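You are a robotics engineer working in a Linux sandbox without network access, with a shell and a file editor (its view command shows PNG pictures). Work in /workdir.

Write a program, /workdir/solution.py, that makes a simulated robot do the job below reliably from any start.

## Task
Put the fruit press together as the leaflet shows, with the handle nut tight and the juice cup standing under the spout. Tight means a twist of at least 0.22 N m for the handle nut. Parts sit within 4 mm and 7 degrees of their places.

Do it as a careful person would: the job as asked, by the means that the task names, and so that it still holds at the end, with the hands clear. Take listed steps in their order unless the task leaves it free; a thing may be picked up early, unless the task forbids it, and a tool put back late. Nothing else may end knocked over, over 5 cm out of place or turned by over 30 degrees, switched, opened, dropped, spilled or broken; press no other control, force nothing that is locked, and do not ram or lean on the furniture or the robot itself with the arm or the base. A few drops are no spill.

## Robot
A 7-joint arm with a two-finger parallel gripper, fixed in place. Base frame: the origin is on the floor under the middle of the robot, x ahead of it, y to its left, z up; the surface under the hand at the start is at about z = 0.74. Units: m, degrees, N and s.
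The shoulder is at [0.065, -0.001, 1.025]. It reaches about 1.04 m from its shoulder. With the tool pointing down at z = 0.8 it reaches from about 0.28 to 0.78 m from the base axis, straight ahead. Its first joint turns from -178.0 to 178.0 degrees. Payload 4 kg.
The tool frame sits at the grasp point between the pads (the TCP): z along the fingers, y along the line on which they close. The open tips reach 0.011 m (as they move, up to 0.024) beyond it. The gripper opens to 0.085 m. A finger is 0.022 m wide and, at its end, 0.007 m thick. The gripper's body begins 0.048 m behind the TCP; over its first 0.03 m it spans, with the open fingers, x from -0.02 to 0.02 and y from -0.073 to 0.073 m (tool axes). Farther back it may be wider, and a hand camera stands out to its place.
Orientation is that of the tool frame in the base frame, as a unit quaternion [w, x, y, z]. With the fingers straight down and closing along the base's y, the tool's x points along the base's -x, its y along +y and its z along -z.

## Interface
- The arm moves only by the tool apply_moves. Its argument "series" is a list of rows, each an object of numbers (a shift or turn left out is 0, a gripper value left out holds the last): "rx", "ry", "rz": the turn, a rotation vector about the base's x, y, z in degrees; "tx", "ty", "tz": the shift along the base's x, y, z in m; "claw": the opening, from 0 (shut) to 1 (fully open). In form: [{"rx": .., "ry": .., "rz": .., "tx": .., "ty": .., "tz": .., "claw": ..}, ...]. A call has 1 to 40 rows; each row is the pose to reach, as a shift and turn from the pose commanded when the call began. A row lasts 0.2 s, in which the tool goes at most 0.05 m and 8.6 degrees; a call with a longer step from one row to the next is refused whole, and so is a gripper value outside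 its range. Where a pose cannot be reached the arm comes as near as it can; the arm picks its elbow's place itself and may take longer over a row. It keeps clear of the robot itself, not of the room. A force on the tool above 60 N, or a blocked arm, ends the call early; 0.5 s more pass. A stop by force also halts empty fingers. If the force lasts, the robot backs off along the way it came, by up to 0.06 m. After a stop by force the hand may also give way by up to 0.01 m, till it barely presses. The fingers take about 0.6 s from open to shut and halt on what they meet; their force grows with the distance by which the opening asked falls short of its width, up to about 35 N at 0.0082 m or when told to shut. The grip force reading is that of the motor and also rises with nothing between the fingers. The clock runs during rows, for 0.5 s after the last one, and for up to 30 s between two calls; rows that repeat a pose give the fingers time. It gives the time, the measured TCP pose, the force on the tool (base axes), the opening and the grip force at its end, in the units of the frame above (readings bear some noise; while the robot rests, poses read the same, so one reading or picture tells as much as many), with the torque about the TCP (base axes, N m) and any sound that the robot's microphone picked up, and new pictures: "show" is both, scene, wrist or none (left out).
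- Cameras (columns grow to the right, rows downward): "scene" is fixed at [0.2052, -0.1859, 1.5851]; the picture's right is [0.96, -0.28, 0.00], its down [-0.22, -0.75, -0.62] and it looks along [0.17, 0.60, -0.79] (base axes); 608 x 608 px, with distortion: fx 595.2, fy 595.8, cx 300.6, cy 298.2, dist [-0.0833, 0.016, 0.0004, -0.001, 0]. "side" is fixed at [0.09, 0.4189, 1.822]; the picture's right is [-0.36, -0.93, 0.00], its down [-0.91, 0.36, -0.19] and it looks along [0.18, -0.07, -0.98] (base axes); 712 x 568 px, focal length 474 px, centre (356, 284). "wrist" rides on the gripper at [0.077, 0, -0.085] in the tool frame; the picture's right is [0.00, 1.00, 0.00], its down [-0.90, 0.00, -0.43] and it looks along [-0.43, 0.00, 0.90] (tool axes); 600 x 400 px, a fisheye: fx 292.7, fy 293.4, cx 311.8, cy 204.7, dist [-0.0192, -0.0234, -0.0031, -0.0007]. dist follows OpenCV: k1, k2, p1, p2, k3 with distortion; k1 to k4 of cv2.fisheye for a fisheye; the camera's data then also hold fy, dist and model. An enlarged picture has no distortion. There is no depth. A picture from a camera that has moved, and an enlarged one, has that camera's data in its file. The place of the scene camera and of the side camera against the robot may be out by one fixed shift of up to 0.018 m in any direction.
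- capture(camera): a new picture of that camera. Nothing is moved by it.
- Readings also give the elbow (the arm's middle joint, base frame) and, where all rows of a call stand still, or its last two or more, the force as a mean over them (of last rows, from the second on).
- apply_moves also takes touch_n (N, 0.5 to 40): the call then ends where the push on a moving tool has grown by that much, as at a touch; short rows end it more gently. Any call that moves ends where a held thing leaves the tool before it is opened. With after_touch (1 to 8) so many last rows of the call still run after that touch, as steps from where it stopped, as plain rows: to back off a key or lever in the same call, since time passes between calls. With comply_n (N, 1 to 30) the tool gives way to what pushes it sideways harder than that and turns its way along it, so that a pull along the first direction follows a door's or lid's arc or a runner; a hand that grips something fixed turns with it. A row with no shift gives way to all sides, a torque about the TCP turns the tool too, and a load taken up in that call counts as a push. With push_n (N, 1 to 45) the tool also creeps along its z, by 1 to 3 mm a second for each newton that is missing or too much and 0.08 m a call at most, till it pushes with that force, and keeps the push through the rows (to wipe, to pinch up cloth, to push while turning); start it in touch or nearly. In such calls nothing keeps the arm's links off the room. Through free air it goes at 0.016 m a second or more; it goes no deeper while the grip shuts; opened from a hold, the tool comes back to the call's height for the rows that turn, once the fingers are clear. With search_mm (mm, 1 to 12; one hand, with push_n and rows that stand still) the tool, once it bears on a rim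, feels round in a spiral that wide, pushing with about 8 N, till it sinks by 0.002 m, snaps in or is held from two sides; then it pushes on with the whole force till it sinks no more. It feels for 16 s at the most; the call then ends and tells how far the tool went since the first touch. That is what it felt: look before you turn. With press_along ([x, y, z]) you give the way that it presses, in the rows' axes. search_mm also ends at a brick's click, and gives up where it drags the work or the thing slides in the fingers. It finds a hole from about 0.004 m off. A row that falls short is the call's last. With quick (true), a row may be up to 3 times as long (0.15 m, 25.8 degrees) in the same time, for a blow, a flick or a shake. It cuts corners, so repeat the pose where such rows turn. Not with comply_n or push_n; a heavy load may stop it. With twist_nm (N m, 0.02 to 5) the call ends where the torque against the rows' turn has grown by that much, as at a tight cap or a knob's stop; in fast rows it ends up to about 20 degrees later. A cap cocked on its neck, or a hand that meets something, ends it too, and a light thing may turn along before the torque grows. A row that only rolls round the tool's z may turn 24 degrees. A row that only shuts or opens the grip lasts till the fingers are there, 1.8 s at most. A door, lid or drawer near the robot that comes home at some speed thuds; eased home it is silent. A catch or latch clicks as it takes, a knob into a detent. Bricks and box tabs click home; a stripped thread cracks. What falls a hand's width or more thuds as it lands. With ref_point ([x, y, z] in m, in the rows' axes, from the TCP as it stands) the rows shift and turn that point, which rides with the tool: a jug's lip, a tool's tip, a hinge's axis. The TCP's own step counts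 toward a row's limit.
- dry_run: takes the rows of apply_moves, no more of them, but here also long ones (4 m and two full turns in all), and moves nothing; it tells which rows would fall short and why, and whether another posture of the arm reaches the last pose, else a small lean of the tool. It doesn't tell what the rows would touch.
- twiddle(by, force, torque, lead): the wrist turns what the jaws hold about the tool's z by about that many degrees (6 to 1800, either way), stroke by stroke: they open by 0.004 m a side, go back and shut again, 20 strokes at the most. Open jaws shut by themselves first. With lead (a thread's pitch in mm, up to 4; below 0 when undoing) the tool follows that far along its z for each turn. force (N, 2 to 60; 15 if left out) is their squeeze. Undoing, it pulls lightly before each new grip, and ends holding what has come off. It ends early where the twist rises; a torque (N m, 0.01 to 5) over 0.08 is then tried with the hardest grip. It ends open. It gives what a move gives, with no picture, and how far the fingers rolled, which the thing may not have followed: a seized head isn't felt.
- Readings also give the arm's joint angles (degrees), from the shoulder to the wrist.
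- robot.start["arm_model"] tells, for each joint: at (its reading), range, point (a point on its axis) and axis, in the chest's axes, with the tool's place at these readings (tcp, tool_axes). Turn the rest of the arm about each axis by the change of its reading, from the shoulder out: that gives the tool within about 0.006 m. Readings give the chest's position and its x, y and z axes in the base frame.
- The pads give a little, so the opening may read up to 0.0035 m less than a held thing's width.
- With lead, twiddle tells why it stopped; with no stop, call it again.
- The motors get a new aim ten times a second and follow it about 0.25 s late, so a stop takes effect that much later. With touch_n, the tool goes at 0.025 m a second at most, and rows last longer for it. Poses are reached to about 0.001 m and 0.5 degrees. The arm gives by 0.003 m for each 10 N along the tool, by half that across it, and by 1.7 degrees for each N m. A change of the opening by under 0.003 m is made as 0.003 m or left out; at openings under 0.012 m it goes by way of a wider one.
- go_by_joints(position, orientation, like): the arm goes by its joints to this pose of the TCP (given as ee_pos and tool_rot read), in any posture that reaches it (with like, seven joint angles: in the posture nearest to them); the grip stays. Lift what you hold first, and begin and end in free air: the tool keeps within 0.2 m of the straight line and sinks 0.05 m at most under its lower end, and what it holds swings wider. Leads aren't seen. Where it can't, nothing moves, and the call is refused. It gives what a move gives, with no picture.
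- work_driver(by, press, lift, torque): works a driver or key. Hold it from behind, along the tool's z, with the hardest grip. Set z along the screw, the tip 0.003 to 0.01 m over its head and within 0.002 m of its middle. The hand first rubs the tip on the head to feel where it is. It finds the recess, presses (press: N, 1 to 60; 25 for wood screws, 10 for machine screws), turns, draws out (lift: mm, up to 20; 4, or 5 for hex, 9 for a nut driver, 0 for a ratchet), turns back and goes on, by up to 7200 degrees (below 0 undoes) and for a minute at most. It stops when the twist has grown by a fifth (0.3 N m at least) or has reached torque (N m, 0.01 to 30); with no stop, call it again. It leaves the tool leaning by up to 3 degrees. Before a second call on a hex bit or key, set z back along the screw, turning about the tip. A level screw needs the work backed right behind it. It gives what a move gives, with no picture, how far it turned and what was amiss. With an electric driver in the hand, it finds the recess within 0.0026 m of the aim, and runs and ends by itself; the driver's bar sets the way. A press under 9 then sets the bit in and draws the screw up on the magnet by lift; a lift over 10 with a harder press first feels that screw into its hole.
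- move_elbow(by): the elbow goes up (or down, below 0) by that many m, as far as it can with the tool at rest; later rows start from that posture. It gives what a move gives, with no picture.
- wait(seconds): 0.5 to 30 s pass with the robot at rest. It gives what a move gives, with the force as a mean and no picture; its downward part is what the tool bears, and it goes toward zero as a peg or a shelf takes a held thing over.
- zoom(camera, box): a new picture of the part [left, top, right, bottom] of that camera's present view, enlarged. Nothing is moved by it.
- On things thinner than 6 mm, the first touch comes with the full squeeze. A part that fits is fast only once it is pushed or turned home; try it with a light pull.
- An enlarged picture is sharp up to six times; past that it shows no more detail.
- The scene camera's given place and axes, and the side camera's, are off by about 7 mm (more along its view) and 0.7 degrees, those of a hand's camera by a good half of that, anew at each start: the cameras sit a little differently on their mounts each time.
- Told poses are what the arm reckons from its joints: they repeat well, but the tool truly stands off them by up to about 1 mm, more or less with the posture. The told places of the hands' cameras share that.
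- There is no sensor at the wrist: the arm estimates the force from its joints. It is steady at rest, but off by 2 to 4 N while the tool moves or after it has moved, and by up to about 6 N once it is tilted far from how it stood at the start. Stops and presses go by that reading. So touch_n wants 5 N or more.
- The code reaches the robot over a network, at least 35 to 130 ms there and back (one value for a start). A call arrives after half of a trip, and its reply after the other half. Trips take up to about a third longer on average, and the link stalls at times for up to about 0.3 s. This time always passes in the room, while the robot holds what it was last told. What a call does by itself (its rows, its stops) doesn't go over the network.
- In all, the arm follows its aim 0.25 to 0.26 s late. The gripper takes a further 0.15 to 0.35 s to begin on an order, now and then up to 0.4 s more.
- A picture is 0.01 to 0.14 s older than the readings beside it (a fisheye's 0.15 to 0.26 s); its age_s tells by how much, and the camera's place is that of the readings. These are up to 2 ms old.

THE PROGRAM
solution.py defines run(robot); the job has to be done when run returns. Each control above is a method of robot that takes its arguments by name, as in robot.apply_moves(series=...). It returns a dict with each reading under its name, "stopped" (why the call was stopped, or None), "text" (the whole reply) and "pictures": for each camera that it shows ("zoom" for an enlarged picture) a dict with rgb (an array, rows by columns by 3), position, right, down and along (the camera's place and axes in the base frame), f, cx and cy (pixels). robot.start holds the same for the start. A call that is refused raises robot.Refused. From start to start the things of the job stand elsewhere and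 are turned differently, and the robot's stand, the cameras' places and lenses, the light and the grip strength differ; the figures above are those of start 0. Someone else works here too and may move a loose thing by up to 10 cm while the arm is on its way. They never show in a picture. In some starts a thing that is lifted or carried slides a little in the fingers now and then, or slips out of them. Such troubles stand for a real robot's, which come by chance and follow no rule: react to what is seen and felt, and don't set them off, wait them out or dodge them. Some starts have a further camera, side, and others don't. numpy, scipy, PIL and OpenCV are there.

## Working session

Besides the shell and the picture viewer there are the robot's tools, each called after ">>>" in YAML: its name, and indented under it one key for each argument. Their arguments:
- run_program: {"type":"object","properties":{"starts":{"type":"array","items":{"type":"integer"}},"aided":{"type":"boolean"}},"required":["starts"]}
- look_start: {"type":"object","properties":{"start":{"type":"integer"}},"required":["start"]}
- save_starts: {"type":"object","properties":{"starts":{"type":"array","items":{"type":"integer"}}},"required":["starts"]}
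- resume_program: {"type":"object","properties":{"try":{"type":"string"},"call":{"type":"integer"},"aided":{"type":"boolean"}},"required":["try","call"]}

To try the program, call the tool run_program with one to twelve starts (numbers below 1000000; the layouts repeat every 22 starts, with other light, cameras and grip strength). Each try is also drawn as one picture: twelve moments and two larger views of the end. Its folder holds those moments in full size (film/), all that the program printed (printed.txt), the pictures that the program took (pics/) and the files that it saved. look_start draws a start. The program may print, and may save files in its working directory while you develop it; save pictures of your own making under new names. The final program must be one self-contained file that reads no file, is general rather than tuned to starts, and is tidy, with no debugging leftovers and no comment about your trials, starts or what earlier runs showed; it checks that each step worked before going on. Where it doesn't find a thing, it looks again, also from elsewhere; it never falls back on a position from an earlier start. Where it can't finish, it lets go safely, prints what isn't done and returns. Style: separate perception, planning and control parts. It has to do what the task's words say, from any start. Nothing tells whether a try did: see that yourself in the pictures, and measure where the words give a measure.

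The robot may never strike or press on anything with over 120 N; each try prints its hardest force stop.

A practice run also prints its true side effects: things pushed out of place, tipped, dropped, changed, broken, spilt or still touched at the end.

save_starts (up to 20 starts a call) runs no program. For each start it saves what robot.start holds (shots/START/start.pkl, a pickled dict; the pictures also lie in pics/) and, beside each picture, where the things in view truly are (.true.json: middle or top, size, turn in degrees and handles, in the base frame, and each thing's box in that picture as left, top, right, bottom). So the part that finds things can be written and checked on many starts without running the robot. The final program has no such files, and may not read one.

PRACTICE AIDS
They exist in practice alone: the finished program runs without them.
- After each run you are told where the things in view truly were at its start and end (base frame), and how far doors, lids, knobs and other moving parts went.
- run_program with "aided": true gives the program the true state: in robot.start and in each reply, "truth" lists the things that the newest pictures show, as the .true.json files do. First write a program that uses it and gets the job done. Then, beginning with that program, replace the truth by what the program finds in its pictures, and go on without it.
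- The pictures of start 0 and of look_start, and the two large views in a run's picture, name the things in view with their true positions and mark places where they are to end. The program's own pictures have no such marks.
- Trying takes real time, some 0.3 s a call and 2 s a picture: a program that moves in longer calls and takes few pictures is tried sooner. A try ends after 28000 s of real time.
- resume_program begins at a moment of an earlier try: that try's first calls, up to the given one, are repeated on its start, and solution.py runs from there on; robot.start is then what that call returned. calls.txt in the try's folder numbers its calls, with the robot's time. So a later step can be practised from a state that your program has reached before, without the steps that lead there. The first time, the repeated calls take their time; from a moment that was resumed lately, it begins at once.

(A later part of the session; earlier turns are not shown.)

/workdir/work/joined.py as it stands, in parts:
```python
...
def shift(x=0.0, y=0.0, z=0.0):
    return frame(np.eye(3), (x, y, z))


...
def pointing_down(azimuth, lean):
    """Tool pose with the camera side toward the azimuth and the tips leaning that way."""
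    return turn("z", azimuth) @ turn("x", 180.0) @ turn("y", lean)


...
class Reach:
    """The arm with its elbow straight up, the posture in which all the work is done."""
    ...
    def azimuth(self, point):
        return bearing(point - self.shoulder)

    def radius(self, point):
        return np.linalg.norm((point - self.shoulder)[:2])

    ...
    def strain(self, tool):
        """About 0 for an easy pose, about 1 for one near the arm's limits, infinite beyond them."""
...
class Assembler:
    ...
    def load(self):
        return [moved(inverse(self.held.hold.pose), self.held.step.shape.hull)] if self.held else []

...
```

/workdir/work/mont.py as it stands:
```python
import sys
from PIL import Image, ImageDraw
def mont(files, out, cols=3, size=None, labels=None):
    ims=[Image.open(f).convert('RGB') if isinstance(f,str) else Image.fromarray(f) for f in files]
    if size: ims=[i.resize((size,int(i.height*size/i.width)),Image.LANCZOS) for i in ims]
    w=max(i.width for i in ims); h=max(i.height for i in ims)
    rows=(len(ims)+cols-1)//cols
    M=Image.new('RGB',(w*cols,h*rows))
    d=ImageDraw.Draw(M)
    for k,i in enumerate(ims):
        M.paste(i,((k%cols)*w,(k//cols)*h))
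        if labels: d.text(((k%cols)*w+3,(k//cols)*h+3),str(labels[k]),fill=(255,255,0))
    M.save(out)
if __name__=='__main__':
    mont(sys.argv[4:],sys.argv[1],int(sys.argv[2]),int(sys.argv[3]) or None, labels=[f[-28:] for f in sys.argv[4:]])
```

```bash
cd /workdir; for s in 0 3 7 10; do echo "=== $s"; grep -n "STEP 18" -A40 runs/011_start$s/log.txt | cut -c1-220 | head -48; done; ls runs/011_start0 runs/011_start0/film; cat work/t4.py work/dev.py
```

```text
=== 0
274:[749|c371] STEP 18 handle nut
275-[753|c373]   v127 refit nut [561.2 412.3 752.6] y130.0 t0.7 s0.73/0.73 n164 d[0.2, 2.7, 4.1] r[-0.8, 1.8, 0.3]
276-[756|c375]   v128 refit nut [560.5 412.2 749.9] y130.2 t1.1 s0.72/0.72 n155 d[-0.6, 0.3, -2.7] r[-1.1, -0.1, 0.1]
277-[756|c375]   plan L0 k(0, 19.5, 0.0, -30) d0 c1.1 q [29, 62, -28, 53, 26, 71, 48]
278-[762|c377]   gripped gap 30.4 force 34.9 F[0.5, 0.3, -0.1]
279-[768|c380]   v129 refit_held nut [287.5 408.1 989.6] y97.0 t1.4 s0.74/0.74 n121 d[1.2, -0.5, 0.1] r[0.4, -1.1, -0.0]
280-[768|c381]   v130 refit_press base [296.7 425.8 740.2] y139.2 t0.2 s0.78/0.78 n173 d[0.9, 0.3, 0.2] r[-0.2, -0.2, 0.0]
281-[770|c383]   v131 refit_held nut [296.7 426.7 947.4] y96.9 t0.4 s0.76/0.76 n121 d[-0.0, 0.0, 0.0] r[-0.2, 0.1, 0.1]
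282-[770|c384]   v132 refit_press base [296.4 425.9 740.1] y139.2 t0.2 s0.75/0.75 n130 d[-0.4, 0.2, 0.1] r[-0.1, -0.2, -0.0]
283-[770|c384]     seen e[0.3, -0.8, 27.3] r[-0.3, -0.1, -0.3]
284-[773|c385]     pre  e[0.4, 0.6, 27.1] r[-0.3, -0.1, 0.4]
285-[773|c386]   ! apply_moves {'touch_n': 8.0} contact_force: [1.9, 4.3, -1.4] | finger_gap: 0.0304 | joint angles: [44.1, 29.6, -27.0, 83.7, 14.1, 69.0, -5.7] | stopped in row 11: the force on the tool changed by as mu
286-[776|c386]     post e[1.8, -0.2, 13.1] r[0.3, -0.1, -0.3] True
287-[776|c387]   ! twiddle {'by': 1080, 'force': 20, 'torque': 0.35, 'lead': 4.0} contact_force: [0.0, 2.8, 2.0] | mean force: [0.03, 2.57, 2.86] | finger_gap: 0.0 | joint angles: [75.0, 26.7, 21.9, 85.4, -10.5, 68.6, -7
288-[811|c388]   ! twiddle {'by': 1080, 'force': 20, 'torque': 0.35, 'lead': 4.0} contact_force: [0.0, 2.8, 2.0] | mean force: [-0.01, 2.8, 1.98] | finger_gap: 0.0 | joint angles: [75.0, 26.7, 21.9, 85.4, -10.5, 68.6, -7
289-[813|c389]   ! twiddle {'by': 1080, 'force': 20, 'torque': 0.35, 'lead': 4.0} contact_force: [-0.1, 2.8, 2.0] | mean force: [-0.05, 2.81, 1.99] | finger_gap: 0.0 | joint angles: [75.0, 26.7, 21.9, 85.4, -10.5, 68.6, 
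290-[820|c393]   v133 confirm nut [294.8 425.7 924.2] y132.8 t0.7 s0.44/0.44 n161 d[-1.4, -0.7, 4.1] r[0.3, -0.5, 2.6]
291-[820|c393] STEP 19 juice cup
292-[825|c395]   v134 refit cup [671.9 289.0 746.4] y-0.0 t3.2 s0.87/0.87 n197 d[-1.4, 1.0, 4.6] r[1.2, 7.6, -0.0]
293-[828|c397]   v135 refit cup [673.6 289.6 747.3] y-0.0 t0.6 s0.73/0.73 n202 d[-0.3, 0.8, 1.0] r[-0.4, -2.6, -0.0]
294-[828|c397]   plan L0 k(0, 20, 0.0, 0.0) d0 c1.1 q [29, 67, 18, 34, -18, 83, -34]
295-[834|c399]   gripped gap 50.8 force 34.4 F[2.5, -0.1, 1.7]
296-[841|c402]   v136 refit_held cup [375.0 508.4 968.7] y82.4 t0.3 s0.76/0.76 n179 d[0.9, -0.6, -0.1] r[-0.2, -0.1, 0.0]
297-[841|c403]   v137 refit_press base [295.1 425.8 739.1] y139.1 t0.1 s0.65/0.65 n101 d[-1.3, 0.0, -0.9] r[-0.1, -0.0, -0.1]
298-[846|c405]   v138 refit_held cup [395.9 542.5 761.8] y82.4 t0.4 s0.75/0.75 n179 d[-0.1, -0.0, 0.1] r[-0.1, -0.1, 0.0]
299-[846|c406]   v139 refit_press base [293.8 425.6 739.0] y139.3 t0.1 s0.15/0.15 n4 d[-1.3, -0.1, -1.0] r[-0.1, -0.0, 0.2]
300-[846|c406]     seen e[18.7, -13.5, 9.0] r[-0.2, 0.2, 0.1]
301-[846|c406]   place L0 k(0, 20, 0.0, 0.0) d0 c1.1 q [60, 58, 6, 58, -6, 65, 12]
302-[846|c406]     pre  e[18.7, -13.5, 9.0] r[-0.2, 0.2, 0.1]
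303-[849|c407]     post e[19.1, -12.2, 0.6] r[0.0, 0.2, -0.3] False
304-[849|c407]     pre  e[19.1, -12.2, 0.6] r[0.0, 0.2, -0.3]
305-[851|c408]     post e[1.1, -0.7, 0.7] r[-0.2, -0.4, 0.2] False
306-[851|c408]     pre  e[1.1, -0.7, 0.7] r[-0.2, -0.4, 0.2]
307-[852|c409]     post e[0.4, -0.1, 0.7] r[0.1, -0.2, 0.2] False
308-[852|c409]   lowered True h 0.7 F[1.1, 2.8, 4.5]
309-[858|c413]   v140 confirm cup [380.2 523.3 752.5] y82.3 t2.2 s0.80/0.80 n171 d[0.9, -0.9, -0.5] r[-2.0, 0.8, -0.0]
310-[858|c413] END 20
=== 3
285:[773|c382] STEP 18 handle nut
286-[777|c384]   v131 refit nut [795.8 450.3 743.9] y149.4 t1.5 s0.71/0.71 n163 d[0.8, 1.3, -0.5] r[-1.1, 0.0, -0.0]
287-[780|c386]   v132 refit nut [796.9 450.0 741.6] y149.7 t1.8 s0.74/0.74 n149 d[1.0, 0.4, -2.3] r[-1.6, -0.9, 0.3]
288-[780|c386]   plan L35 k(35, 6, 0.0, 210) d0 c2.2 PARK q [45, 71, 16, 39, 13, 45, -51]
289-[786|c388]   gripped gap 30.4 force 30.5 F[-1.5, 2.7, 0.9]
290-[795|c391]   v133 refit_held nut [114.4 524.8 959.7] y-102.3 t1.5 s0.79/0.79 n106 d[0.6, 0.4, 0.6] r[-0.7, 1.1, -0.4]
291-[800|c393]   v134 refit_held nut [62.1 683.8 766.5] y-101.7 t0.1 s0.78/0.78 n106 d[-0.1, -0.0, 0.2] r[-0.2, -0.0, -0.2]
292-[800|c393]     seen e[0.2, 0.2, 18.2] r[-0.0, 0.1, 0.2]
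293-[800|c393]   place L35 k(35, 6, 0.0, 210) d0 c2.2 PARK q [68, 53, -26, 90, 19, 10, 12]
294-[802|c394]     pre  e[-0.7, 0.6, 19.2] r[-0.1, 0.1, 0.3]
295-[805|c395]     post e[-0.7, -0.5, 0.9] r[-0.1, 0.5, -0.2] False
296-[805|c395]   lowered True h 0.8 F[1.2, 1.7, 0.9]
297-[813|c399]   v135 refit nut [61.8 683.7 754.0] y-102.3 t0.6 s0.69/0.69 n159 d[-0.4, -0.2, 5.7] r[-0.4, -0.4, -0.3]
298-[816|c401]   v136 refit nut [62.0 684.1 749.8] y-102.4 t1.8 s0.65/0.65 n153 d[-0.2, 0.9, -4.2] r[-1.3, -1.3, -0.0]
299-[816|c401]   plan L10 k(10, 6, 0.0, 210) d0 c0.4 PARK q [78, 58, -24, 61, 21, 56, 8]
300-[822|c403]   gripped gap 30.4 force 30.9 F[-0.9, -0.2, -1.5]
301-[828|c406]   v137 refit_held nut [129.8 451.5 965.7] y-120.2 t0.5 s0.76/0.76 n119 d[1.5, 0.4, -0.4] r[-0.3, -0.3, 0.1]
302-[833|c408]   v138 refit_held nut [129.5 510.9 766.1] y-119.8 t0.2 s0.76/0.76 n119 d[0.0, 0.1, -0.0] r[-0.0, -0.5, -0.3]
303-[833|c408]     seen e[0.2, -0.2, 19.7] r[0.1, -0.1, 0.2]
304-[833|c408]   place L10 k(10, 6, 0.0, 210) d0 c0.4 PARK q [70, 41, -17, 103, 20, 28, -9]
305-[834|c409]     pre  e[-0.6, -0.2, 18.9] r[0.1, -0.0, 0.2]
306-[838|c410]     post e[-0.9, -0.5, 3.9] r[0.2, 0.1, 0.2] False
307-[838|c410]   lowered False h 3.9 F[-1.5, -2.8, 10.2]
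308-[842|c413]   v139 refit_held nut [130.2 447.7 964.9] y-121.0 t0.4 s0.76/0.76 n117 d[0.1, -0.1, -0.0] r[-0.0, -0.3, 0.6]
309-[847|c415]   v140 refit_held nut [129.4 510.3 765.2] y-119.5 t0.3 s0.74/0.74 n118 d[-0.0, 0.2, -0.0] r[0.2, -0.5, -0.3]
310-[847|c415]     seen e[0.8, 0.1, 18.8] r[-0.1, -0.3, 0.5]
311-[847|c415]   place L10 k(10, 6, 0.0, 210) d0 c0.4 PARK q [69, 41, -17, 104, 21, 26, -9]
312-[848|c416]     pre  e[-1.0, 0.0, 19.1] r[-0.2, -0.2, -0.1]
313-[852|c417]     post e[-0.5, -0.3, 4.0] r[0.1, 0.4, 0.1] False
314-[852|c417]   lowered False h 4.0 F[0.6, -1.7, 8.9]
315-[856|c420]   v141 refit_held nut [129.0 443.8 964.8] y-120.4 t1.5 s0.75/0.75 n119 d[0.3, 0.1, -0.3] r[0.5, -1.2, 0.5]
316-[861|c422]   v142 refit_held nut [130.3 510.9 764.9] y-119.6 t0.8 s0.74/0.74 n119 d[-0.2, -0.1, 0.3] r[-0.5, 0.2, -0.3]
317-[861|c422]     seen e[-0.3, 0.5, 18.5] r[0.6, 0.5, 0.4]
318-[861|c422]   place L10 k(10, 6, 0.0, 210) d0 c0.4 PARK q [71, 40, -16, 106, 22, 24, -11]
319-[862|c423]     pre  e[-0.9, 0.2, 19.3] r[0.1, -0.0, 0.4]
320-[866|c424]     post e[-0.3, -0.6, 3.9] r[-0.1, 0.4, -0.2] False
321-[866|c424]   lowered False h 3.8 F[0.3, -2.3, 8.8]
322-[866|c424]   X place the handle nut doesn't go in
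323-[871|c427]   v143 refit_held nut [129.0 440.2 963.7] y-120.8 t0.6 s0.76/0.76 n118 d[0.2, -0.2, -0.1] r[-0.2, -0.5, 0.6]
324-[875|c429]   v144 refit_held nut [129.6 511.1 765.5] y-119.5 t0.4 s0.77/0.77 n120 d[-0.0, 0.2, 0.0] r[0.1, -0.5, -0.3]
325-[875|c429]     seen e[-0.1, -0.1, 19.1] r[0.0, -0.4, 0.5]
=== 7
293:[783|c388] STEP 18 handle nut
294-[787|c390]   v135 refit nut [680.6 430.6 753.9] y103.1 t0.5 s0.69/0.69 n164 d[1.2, -0.6, 0.9] r[0.2, 1.7, 0.1]
295-[791|c392]   v136 refit nut [681.2 432.1 751.1] y103.2 t1.0 s0.63/0.63 n149 d[1.2, 1.6, -2.9] r[-0.1, 1.0, 0.1]
296-[791|c392]   plan L20 k(20, 6, 0.0, -30) d0 c0.6 PARK q [26, 62, -4, 49, -13, 55, 51]
297-[796|c394]   gripped gap 30.4 force 33.9 F[0.3, -1.6, 3.9]
298-[805|c397]   v137 refit_held nut [129.0 489.9 960.7] y101.6 t1.3 s0.76/0.76 n119 d[0.2, 0.8, 0.2] r[0.6, -0.3, 1.0]
299-[809|c399]   v138 refit_held nut [159.8 583.5 766.2] y101.9 t0.3 s0.72/0.72 n119 d[-0.2, 0.0, 0.3] r[0.3, 0.2, 0.0]
300-[809|c399]     seen e[0.1, 0.7, 19.2] r[-0.2, -0.2, -0.1]
301-[809|c399]   place L20 k(20, 6, 0.0, -30) d0 c0.6 PARK q [84, 42, 2, 99, 9, 19, -18]
302-[811|c400]     pre  e[-1.0, -1.4, 18.5] r[-0.2, -0.3, -0.0]
303-[814|c401]     post e[1.5, -0.5, 3.2] r[0.2, -0.1, 0.0] False
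304-[814|c401]   lowered True h 3.2 F[-0.2, -3.8, 10.9]
305-[816|c402]   X approach the hand can't get at the handle nut
306-[816|c402] END 18
=== 10
289:[784|c388] STEP 18 handle nut
290-[788|c390]   v135 refit nut [682.9 389.6 746.4] y104.1 t0.3 s0.73/0.73 n150 d[1.9, 0.8, 1.3] r[-1.5, 1.0, -0.4]
291-[791|c392]   v136 refit nut [683.8 390.9 742.7] y104.4 t1.0 s0.72/0.72 n150 d[0.8, 0.9, -3.8] r[0.9, -0.4, 0.3]
292-[791|c392]   plan L10 k(10, 6, 0.0, -30) d0 c0.6 PARK q [21, 68, -27, 38, 19, 69, 38]
293-[797|c394]   gripped gap 30.4 force 42.9 F[-0.7, 0.1, -1.1]
294-[805|c397]   v137 refit_held nut [77.6 382.1 965.9] y119.6 t0.9 s0.74/0.74 n116 d[1.4, 0.9, -0.1] r[0.7, -0.9, 0.5]
295-[809|c399]   v138 refit_held nut [76.6 438.5 766.0] y120.1 t0.2 s0.77/0.77 n116 d[-0.1, -0.1, 0.1] r[0.0, 0.1, -0.1]
296-[809|c399]     seen e[-0.2, 0.3, 18.4] r[0.2, -0.1, 0.1]
297-[809|c399]   place L10 k(10, 6, 0.0, -30) d0 c0.6 PARK q [72, 36, -22, 118, 37, 22, -32]
298-[810|c400]     pre  e[0.1, -1.0, 19.3] r[0.2, -0.1, 0.1]
299-[814|c401]     post e[0.5, -0.5, 3.6] r[-0.4, -0.0, -0.3] False
300-[814|c401]   lowered False h 3.6 F[0.4, -1.0, 10.3]
301-[819|c404]   v139 refit_held nut [73.4 377.1 964.7] y120.1 t0.4 s0.75/0.75 n118 d[0.1, 0.0, -0.1] r[-0.3, -0.5, -0.1]
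302-[823|c406]   v140 refit_held nut [77.4 438.7 767.1] y120.2 t0.2 s0.77/0.77 n115 d[-0.1, -0.1, 0.1] r[-0.0, 0.0, -0.1]
303-[823|c406]     seen e[-0.4, -0.5, 19.5] r[-0.1, -0.2, 0.2]
304-[823|c406]   place L10 k(10, 6, 0.0, -30) d0 c0.6 PARK q [72, 35, -22, 118, 37, 21, -32]
305-[824|c407]     pre  e[0.9, -0.7, 18.9] r[0.1, 0.5, 0.1]
306-[828|c408]     post e[-0.0, -0.7, 3.4] r[0.0, -0.2, 0.2] False
307-[828|c408]   lowered True h 3.4 F[0.5, -2.9, 12.1]
308-[834|c412]   v141 refit nut [76.2 438.6 754.1] y120.3 t0.6 s0.79/0.79 n165 d[-0.5, -0.0, 6.5] r[-0.6, 0.1, 0.3]
309-[838|c414]   v142 refit nut [76.5 438.6 751.0] y120.3 t1.3 s0.79/0.79 n152 d[0.5, 0.4, -3.1] r[-1.2, 0.6, 0.0]
310-[838|c414]   plan L0 k(0, 19.5, 0.0, -30) d0 c1.0 q [67, 40, -31, 105, 28, 44, -23]
311-[843|c416]   gripped gap 30.4 force 42.8 F[-0.8, 1.2, 0.5]
312-[849|c419]   v143 refit_held nut [327.2 384.1 990.5] y88.0 t1.2 s0.72/0.72 n118 d[1.3, 0.9, 0.2] r[0.5, -1.1, 0.1]
313-[849|c420]   v144 refit_press base [336.8 401.2 741.2] y-49.7 t0.2 s0.79/0.79 n164 d[0.1, 0.6, 0.3] r[0.0, 0.2, -0.0]
314-[852|c422]   v145 refit_held nut [336.8 400.8 947.8] y88.2 t0.4 s0.73/0.73 n119 d[-0.0, 0.0, 0.0] r[0.1, 0.1, 0.1]
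315-[852|c423]   v146 refit_press base [337.1 400.9 741.3] y-49.9 t0.1 s0.72/0.72 n111 d[0.4, -0.5, 0.3] r[0.1, 0.0, -0.2]
316-[852|c423]     seen e[0.2, 0.5, 26.6] r[0.3, -0.1, 0.1]
317-[854|c424]     pre  e[1.6, -1.5, 27.3] r[-0.3, 0.2, 0.2]
318-[854|c425]   ! apply_moves {'touch_n': 8.0} contact_force: [1.7, 4.1, -2.0] | finger_gap: 0.0304 | joint angles: [37.9, 29.1, -28.0, 84.2, 14.9, 68.9, -9.0] | stopped in row 11: the force on the tool changed by as mu
319-[856|c425]     post e[0.7, -1.1, 14.9] r[-0.1, -0.7, 0.2] True
320-[856|c426]   ! twiddle {'by': 1080, 'force': 20, 'torque': 0.35, 'lead': 4.0} contact_force: [-0.1, 1.4, -1.0] | mean force: [0.27, 0.63, 0.13] | finger_gap: 0.0 | joint angles: [67.5, 26.7, 18.6, 84.6, -8.5, 69.4, -
321-[881|c427]   ! twiddle {'by': 1080, 'force': 20, 'torque': 0.35, 'lead': 4.0} contact_force: [-0.2, 1.4, -1.3] | mean force: [-0.2, 1.41, -1.31] | finger_gap: 0.0 | joint angles: [67.5, 26.6, 18.6, 84.6, -8.5, 69.4, 
322-[883|c428]   ! twiddle {'by': 1080, 'force': 20, 'torque': 0.35, 'lead': 4.0} contact_force: [-0.2, 1.4, -1.2] | mean force: [-0.18, 1.42, -1.31] | finger_gap: 0.0 | joint angles: [67.5, 26.6, 18.6, 84.6, -8.5, 69.4,
323-[890|c432]   v147 confirm nut [335.4 398.6 923.4] y-123.7 t2.0 s0.43/0.43 n162 d[-2.2, -1.1, 2.1] r[-2.0, -0.7, -0.3]
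324-[890|c432] STEP 19 juice cup
325-[894|c434]   v148 refit cup [695.4 178.3 749.0] y0.0 t2.8 s0.90/0.90 n197 d[-1.7, 1.2, 7.5] r[4.8, 4.3, -0.0]
326-[898|c436]   v149 refit cup [696.9 176.4 748.5] y0.0 t0.2 s0.81/0.81 n200 d[0.2, -0.3, -0.5] r[-2.0, -1.7, 0.0]
327-[898|c436]   plan L10 k(10, 20, 0.0, 0.0) d0 c0.5 q [19, 53, 14, 66, -21, 55, 29]
328-[903|c438]   gripped gap 50.4 force 42.6 F[-0.8, 1.5, -0.2]
329-[911|c441]   v150 refit_held cup [222.2 260.1 965.4] y46.2 t0.6 s0.77/0.77 n182 d[1.3, 0.9, 0.2] r[0.2, -0.2, 0.0]
runs/011_start0:
calls.txt
cases
film
film.png
fits
log.txt
pics
printed.txt
solution.py
state0.pkl
state1.pkl
state10.pkl
state11.pkl
state12.pkl
state13.pkl
state14.pkl
state15.pkl
state16.pkl
state17.pkl
state18.pkl
state19.pkl
state2.pkl
state3.pkl
state4.pkl
state5.pkl
state6.pkl
state7.pkl
state8.pkl
state9.pkl

runs/011_start0/film:
00_0s.png
01_24s.png
02_73s.png
03_105s.png
04_156s.png
05_202s.png
06_290s.png
07_363s.png
08_501s.png
09_622s.png
10_811s.png
11_858s.png
from dev import *
for s in map(int,sys.argv[1:]):
    _,items,lf,base=pickle.load(open(f'w{s}.pkl','rb'))
    W=World(base); R=Reach(pickle.load(open(f'../shots/{s}/start.pkl','rb')))
    byname={k.name:k for k in KIT}
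    W.loose=[Item(byname[n],p if tilt(p)>14 else levelled(p,.748)) for n,p in items]
    W.fixtures=[RACK.at(i.pose) for i in W.loose if i.shape is STAVE]+[Box(lf,LEAFLET.half)]
    P=Planner(W,R); P.mark_area(); tool=shift(.3,.3,1.1)@pointing_down(45,0); out=[]
    for step in leaflet_steps():
        its=sorted([i for i in W.loose if i.shape is step.shape],key=lambda i:np.linalg.norm(i.centre-W.base.centre))
        if not its: out.append('none'); continue
        t=time.time(); it=its[0]; p=P.transfer(it,step,tool); tag=''
        if p is None: p=P.transfer(it,P.parking(step.shape),tool); tag='PARK '
        W.loose.remove(it); W.vacated.append(it)
        if p is None: out.append(f'{step.shape.name} FAIL'); W.mounted.append(Item(step.shape,P.anchor_pose(step)@step.seats[0])); continue
        a=it.pose@p.hold.pose; seat=P.anchor_pose(p.step)@p.seat; b=seat@p.hold.pose; tool=b
        out.append(f"{tag}{step.shape.name.split()[-1]} L{p.hold.lean} lo{p.hold.kind[1]} d{p.drop*1000:.0f} c{p.cost:.1f} j{R.posture(a)[6]:.0f}/{R.posture(b)[6]:.0f} {time.time()-t:.1f}s")
        W.mounted.append(Item(step.shape,seat if not tag else P.anchor_pose(step)@step.seats[0]))
    print(s,' | '.join(out))
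"""loads the source parts into one namespace for offline tests"""
import glob,sys,pickle,time
sys.path.insert(0,'/workdir/work')
import types
S=types.ModuleType('S'); sys.modules['S']=S
exec(compile(''.join(open(f).read() for f in sorted(glob.glob('/workdir/src/[a-y]_*.py'))),'/workdir/work/joined.py','exec'),S.__dict__)
open('/workdir/work/joined.py','w').write(''.join(open(f).read() for f in sorted(glob.glob('/workdir/src/[a-y]_*.py'))))
globals().update({k:v for k,v in S.__dict__.items() if not k.startswith('__')})
from mont import mont
np.set_printoptions(precision=4,suppress=True,linewidth=160)
def rgb_of(view): return (np.clip(cv2.cvtColor(view.lab,cv2.COLOR_Lab2RGB),0,1)*255).astype('u1')
def overlay(view,items,blockers=(),im=None):
    im=rgb_of(view) if im is None else im
    for shape,pose in items:
        m=match(shape,pose,view,blockers,2.0); r=misfit(view,m,pose)
        for u,w,e in zip(view.project(moved(pose,m[0])),m[3],r):
            cv2.circle(im,(int(u[0]*8),int(u[1]*8)),9,(255,255,0) if w>.4 and abs(e)<1.3 else (255,0,255),-1,cv2.LINE_AA,3)
    return im
def desc(T): return f"[{T[0,3]*1000:.1f} {T[1,3]*1000:.1f} {T[2,3]*1000:.1f}] yaw {bearing(T[:3,0]):.1f} tilt {angle_between(T[:3,2],UP):.1f}"
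```

```bash
cd /workdir/work; ls ../shots | sort -n | tr '\n' ' '; ls ../shots/0 ../shots/0/pics; cat > t6.py <<'E'
from dev import *
import json,glob,os
for s in sorted(map(int,os.listdir('../shots'))):
    st=pickle.load(open(f'../shots/{s}/start.pkl','rb')); R=Reach(st)
    things={}
    for f in glob.glob(f'../shots/{s}/**/*.true.json',recursive=True):
        d=json.load(open(f))
        d=d if isinstance(d,list) else d.get('things',d)
        for t in d: things.setdefault(t.get('name'),t)
    b=things.get('press base')
    if b is None: print(s,'no base',list(things)); continue
    key=[k for k in b if k in('middle','centre','center','top')][0]
    c=np.array(b[key]); yaw=b.get('turn',b.get('turn_deg'))
    top=np.r_[c[:2],.976]
    az=R.azimuth(top)
    print(s,'r %.3f az %.0f'%(R.radius(top),az),'sh',R.shoulder.round(3),'yaw',yaw,'strain',[round(R.strain(shift(*top)@pointing_down(az,l)),2) for l in (0,10,20)], list(st['pictures']))
print(b)
E
python3 t6.py
```

```text
0 1 2 3 4 5 6 7 8 9 10 11 12 13 14 15 16 17 18 19 ../shots/0:
pics
start.pkl

../shots/0/pics:
000_scene.json
000_scene.png
000_scene.true.json
000_side.json
000_side.png
000_side.true.json
000_wrist.json
000_wrist.png
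000_wrist.true.json
0 r 0.521 az 60 sh [ 0.06  -0.     1.025] yaw None strain [np.float64(0.07), np.float64(0.01), np.float64(0.0)] ['scene', 'wrist', 'side']
1 r 0.590 az 64 sh [ 0.06  -0.     1.025] yaw None strain [np.float64(0.17), np.float64(0.02), np.float64(0.0)] ['scene', 'wrist', 'side']
2 r 0.579 az 49 sh [0.06  0.    1.025] yaw None strain [np.float64(0.15), np.float64(0.02), np.float64(0.0)] ['scene', 'wrist', 'side']
3 r 0.589 az 54 sh [ 0.06  -0.     1.025] yaw None strain [np.float64(0.17), np.float64(0.02), np.float64(0.0)] ['scene', 'wrist', 'side']
4 r 0.503 az 53 sh [0.06  0.    1.025] yaw None strain [np.float64(0.06), np.float64(0.01), np.float64(0.0)] ['scene', 'wrist', 'side']
5 r 0.565 az 61 sh [0.06  0.    1.025] yaw None strain [np.float64(0.12), np.float64(0.02), np.float64(0.0)] ['scene', 'wrist', 'side']
6 r 0.534 az 54 sh [0.06  0.    1.025] yaw None strain [np.float64(0.08), np.float64(0.01), np.float64(0.0)] ['scene', 'wrist', 'side']
7 r 0.613 az 59 sh [ 0.06  -0.     1.025] yaw None strain [np.float64(0.24), np.float64(0.03), np.float64(0.0)] ['scene', 'wrist', 'side']
8 r 0.535 az 54 sh [ 0.06  -0.     1.025] yaw None strain [np.float64(0.09), np.float64(0.01), np.float64(0.0)] ['scene', 'wrist', 'side']
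9 r 0.455 az 48 sh [0.06  0.    1.025] yaw None strain [np.float64(0.04), np.float64(0.01), np.float64(0.0)] ['scene', 'wrist', 'side']
10 r 0.455 az 56 sh [ 0.06  -0.     1.025] yaw None strain [np.float64(0.04), np.float64(0.01), np.float64(0.0)] ['scene', 'wrist', 'side']
11 r 0.465 az 55 sh [ 0.06  -0.     1.025] yaw None strain [np.float64(0.04), np.float64(0.01), np.float64(0.0)] ['scene', 'wrist', 'side']
12 r 0.543 az 53 sh [ 0.06  -0.     1.024] yaw None strain [np.float64(0.09), np.float64(0.01), np.float64(0.0)] ['scene', 'wrist', 'side']
13 r 0.539 az 66 sh [0.06  0.    1.025] yaw None strain [np.float64(0.09), np.float64(0.01), np.float64(0.0)] ['scene', 'wrist', 'side']
14 r 0.611 az 63 sh [0.06  0.    1.025] yaw None strain [np.float64(0.24), np.float64(0.03), np.float64(0.0)] ['scene', 'wrist', 'side']
15 r 0.566 az 54 sh [0.06  0.    1.025] yaw None strain [np.float64(0.12), np.float64(0.02), np.float64(0.0)] ['scene', 'wrist', 'side']
16 r 0.510 az 56 sh [0.06  0.    1.025] yaw None strain [np.float64(0.06), np.float64(0.01), np.float64(0.0)] ['scene', 'wrist', 'side']
17 r 0.627 az 48 sh [0.06  0.    1.025] yaw None strain [np.float64(0.31), np.float64(0.04), np.float64(0.0)] ['scene', 'wrist', 'side']
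18 r 0.484 az 68 sh [0.06  0.    1.025] yaw None strain [np.float64(0.05), np.float64(0.01), np.float64(0.0)] ['scene', 'wrist', 'side']
19 r 0.519 az 72 sh [0.06  0.    1.025] yaw None strain [np.float64(0.07), np.float64(0.01), np.float64(0.0)] ['scene', 'wrist', 'side']
{'name': 'press base', 'centre': [0.22, 0.494, 0.839], 'size': [0.2, 0.268, 0.198], 'yaw': -42.0, 'tilt': 0, 'foot_top_z': [0.74, 0.938], 'box': [284, 170, 463, 363]}
```

```bash
cd /workdir; grep -h "confirm" runs/011_start*/log.txt | awk '{print $4, $(NF-8), $(NF-7), $(NF-6), $(NF-5), $(NF-4), $(NF-3), $(NF-2)}' | sort | cut -c1-90 | awk '{a[$1]=a[$1]" | "$2" "$3" "$4" "$5" "$6" "$7} END{for(k in a) print k, a[k]}' | cut -c1-2200; cd work; python3 -c "
from dev import *
R=Reach(pickle.load(open('../shots/0/start.pkl','rb'))); print(R.limits, R.upper,R.fore,R.hand)"; grep -h "lowered" ../runs/011_start*/log.txt | awk '{print $3,$5}' | tr '\n' ';'
```

```text
washer  | t0.8 s0.88/0.88 n90 d[-0.4, 0.6, -0.3] | t1.6 s0.91/0.91 n84 d[-0.3, -0.8, -2.1] | t2.7 s0.90/0.90 n82 d[-1.1, -0.7, -2.5] | t4.7 s0.85/0.85 n98 d[0.5, -0.2, -0.6]
nut  | t0.7 s0.44/0.44 n161 d[-1.4, -0.7, 4.1] | t2.0 s0.43/0.43 n162 d[-2.2, -1.1, 2.1]
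block  | t0.2 s0.84/0.84 n95 d[0.5, 0.5, -0.0] | t0.3 s0.92/0.92 n97 d[-0.6, -0.6, -0.1] | t0.4 s0.94/0.94 n106 d[-1.5, 0.4, -0.0] | t0.4 s0.94/0.94 n98 d[-1.0, -0.6, -0.1] | t1.5 s0.83/0.83 n103 d[0.2, -0.6, -0.5] | t1.8 s0.82/0.82 n113 d[-0.1, -1.4, -0.8] | t2.0 s0.81/0.81 n115 d[-1.3, 0.0, -1.3] | t2.0 s0.85/0.85 n116 d[-0.7, -1.5, -1.5] | t2.1 s0.78/0.78 n110 d[-1.2, -0.0, -1.5] | t2.1 s0.79/0.79 n114 d[-1.0, 0.4, -0.5] | t2.3 s0.81/0.81 n100 d[-1.1, -0.6, -0.9] | t2.4 s0.83/0.83 n105 d[-1.3, -0.7, -0.5]
plate  | t0.5 s0.71/0.71 n140 d[-0.8, 0.1, -1.3] | t1.2 s0.66/0.66 n133 d[-0.1, -0.8, -0.6] | t1.2 s0.71/0.71 n131 d[-0.6, -0.8, -0.2] | t1.3 s0.60/0.60 n126 d[-0.8, -0.4, -1.8]
ring  | t0.1 s0.85/0.85 n344 d[-1.2, 0.5, 0.3] | t0.2 s0.83/0.83 n340 d[1.3, -0.4, -0.0] | t0.2 s0.86/0.86 n345 d[-1.2, -0.5, 0.5] | t0.4 s0.86/0.86 n340 d[-0.3, -1.0, -0.1]
hoop  | t0.2 s0.79/0.79 n191 d[-1.0, -0.2, -2.1] | t0.3 s0.79/0.79 n190 d[-1.4, -0.6, -2.1] | t0.4 s0.75/0.75 n189 d[0.5, -0.4, -2.3] | t0.4 s0.77/0.77 n189 d[-0.0, -0.2, -2.2]
cup  | t2.2 s0.80/0.80 n171 d[0.9, -0.9, -0.5] | t2.4 s0.94/0.94 n172 d[-0.6, 0.2, -0.7]
stave  | t0.1 s0.85/0.85 n99 d[0.6, 0.7, 0.7] | t0.1 s0.86/0.86 n105 d[-0.4, -0.1, 0.7] | t0.1 s0.91/0.91 n98 d[-0.7, -0.0, -0.0] | t0.2 s0.86/0.86 n103 d[-0.4, 0.8, 0.2] | t0.3 s0.85/0.85 n106 d[-0.9, -0.4, 0.6] | t0.3 s0.87/0.87 n98 d[-0.4, 0.1, 1.4] | t0.3 s0.91/0.91 n98 d[0.0, -1.0, 0.3] | t0.3 s0.92/0.92 n103 d[-0.3, 0.1, 0.7] | t0.4 s0.90/0.90 n104 d[0.8, -0.1, 1.3] | t0.5 s0.89/0.89 n81 d[-1.3, 1.1, 1.5] | t0.5 s0.90/0.90 n94 d[-0.2, -0.5, 1.3] | t0.6 s0.88/0.88 n93 d[-0.6, 0.4, 0.1] | t0.6 s0.93/0.93 n94 d[-1.0, 0.3, 0.6] | t0.7 s0.93/0.93 n93 d[-1.0, -0.6, 0.4] | t0.7 s0.94/0.94 n93 d[-0.1, -0.1, 0.8] | t0.7 s0.96/0.96 n93 d[-0.2, -0.7, 0.8] | t0.7 s0.96/0.96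 n93 d[-0.5, -0.3, 0.5] | t0.8 s0.97/0.97 n92 d[-0.5, -0.4, 0.7] | t0.8 s0.97/0.97 n92 d[0.5, -0.3, 0.7] | t0.9 s0.92/0.92 n94 d[-0.6, 0.4, 0.2] | t1.0 s0.90/0.90 n94 d[-0.5, -0.8, 0.5] | t1.0 s0.94/0.94 n93 d[-0.5, -0.5, 1.0] | t1.1 s0.91/0.91 n92 d[-0.3, -0.7, 1.0] | t1.1 s0.95/0.95 n93 d[-0.7, 0.4, 0.5] | t1.1 s0.96/0.96 n92 d[0.6, 0.1, 0.4] | t1.2 s0.94/0.94 n93 d[0.1, -0.8, 0.3] | t1.3 s0.96/0.96 n93 d[-0.4, -0.8, 0.4] | t1.4 s0.93/0.93 n96 d[-0.1, -0.6, 1.7] | t1.4 s0.94/0.94 n93 d[-0.8, -0.6, 0.9] | t1.5 s0.94/0.94 n92 d[-0.3, -0.5, 1.0] | t1.6 s0.95/0.95 n92 d[-0.5, -0.3, 0.9] | t1.6 s0.95/0.95 n92 d[-0.9, -0.8, 1.1] | t1.7 s0.93/0.93 n93 d[-0.2, 0.5, 0.7] | t1.9 s0.91/0.91 n92 d[-0.2, 0.3, 0.6] | t2.2 s0.93/0.93 n94 d[-1.0, 1.1, 1.1] | t2.2 s0.95/0.95 n105 d[-0.9, 0.3, -0.0] | t2.3 s0.90/0.90 n107 d[-0.0, 1.5, 1.2] | t2.3 s0.92/0.92 n105 d[0.2, -0.9, 0.7] | t2.4 s0.91/0.91 n107 d[0.9, -0.5, 1.3] | t2.6 s0.93/0.93 n105 d[0.1, 0.1, 0.6]
disc  | t0.5 s0.90/0.90 n116 d[0.0, 0.6, -2.7] | t0.6 s0.88/0.88 n117 d[0.2, 0.4, -3.5] | t0.7 s0.84/0.84 n95 d[-0.8, 1.1, -3.8] | t0.8 s0.88/0.88 n91 d[-1.0, 1.1, -4.1]
[[-175.  175.]
 [-126.  126.]
 [-175.  175.]
 [   2.  145.]
 [-175.  175.]
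 [-117.  117.]
 [-175.  175.]] 0.4207984434381857 0.3143969942604414 0.30950008077543384
True 0.4;True -0.2;True -0.1;True 0.0;True -0.3;True 0.0;True 0.5;True 0.6;True 0.3;True 0.2;True -0.2;True -0.1;True -2.1;True 12.1;True -0.2;True 0.2;True 0.3;True 4.6;True 0.7;True 0.9;True 0.1;True 0.7;True 0.4;True 0.2;True 0.5;True 0.3;True 0.1;True 0.1;True 0.3;True 0.3;False 11.8;True -0.1;True -2.2;True 11.7;True -0.7;True -0.2;True -0.4;True 4.6;False 3.6;True 3.4;True -0.3;True 0.2;True -0.2;True -0.1;True -0.3;True 0.0;True -0.2;True -0.1;True 0.4;True 0.2;True 0.0;True -0.7;False 11.9;True 0.2;True -2.1;True 11.8;True -0.4;True -0.4;True -0.5;True -0.1;True 0.8;False 3.9;False 4.0;False 3.8;False 3.9;False 4.1;False 4.1;False 3.8;False 3.8;False 3.9;False 3.8;False 3.9;False 3.9;False 3.8;False 3.9;False 3.9;True 1.0;True -0.4;True -0.1;True 0.0;True 0.4;False 11.2;False 11.5;True -0.0;True 1.2;True -0.1;True 0.4;True -0.3;True 0.7;True 0.7;True -2.1;True 12.1;True -0.6;True -0.2;True 0.1;True -2.4;True 3.2;
```

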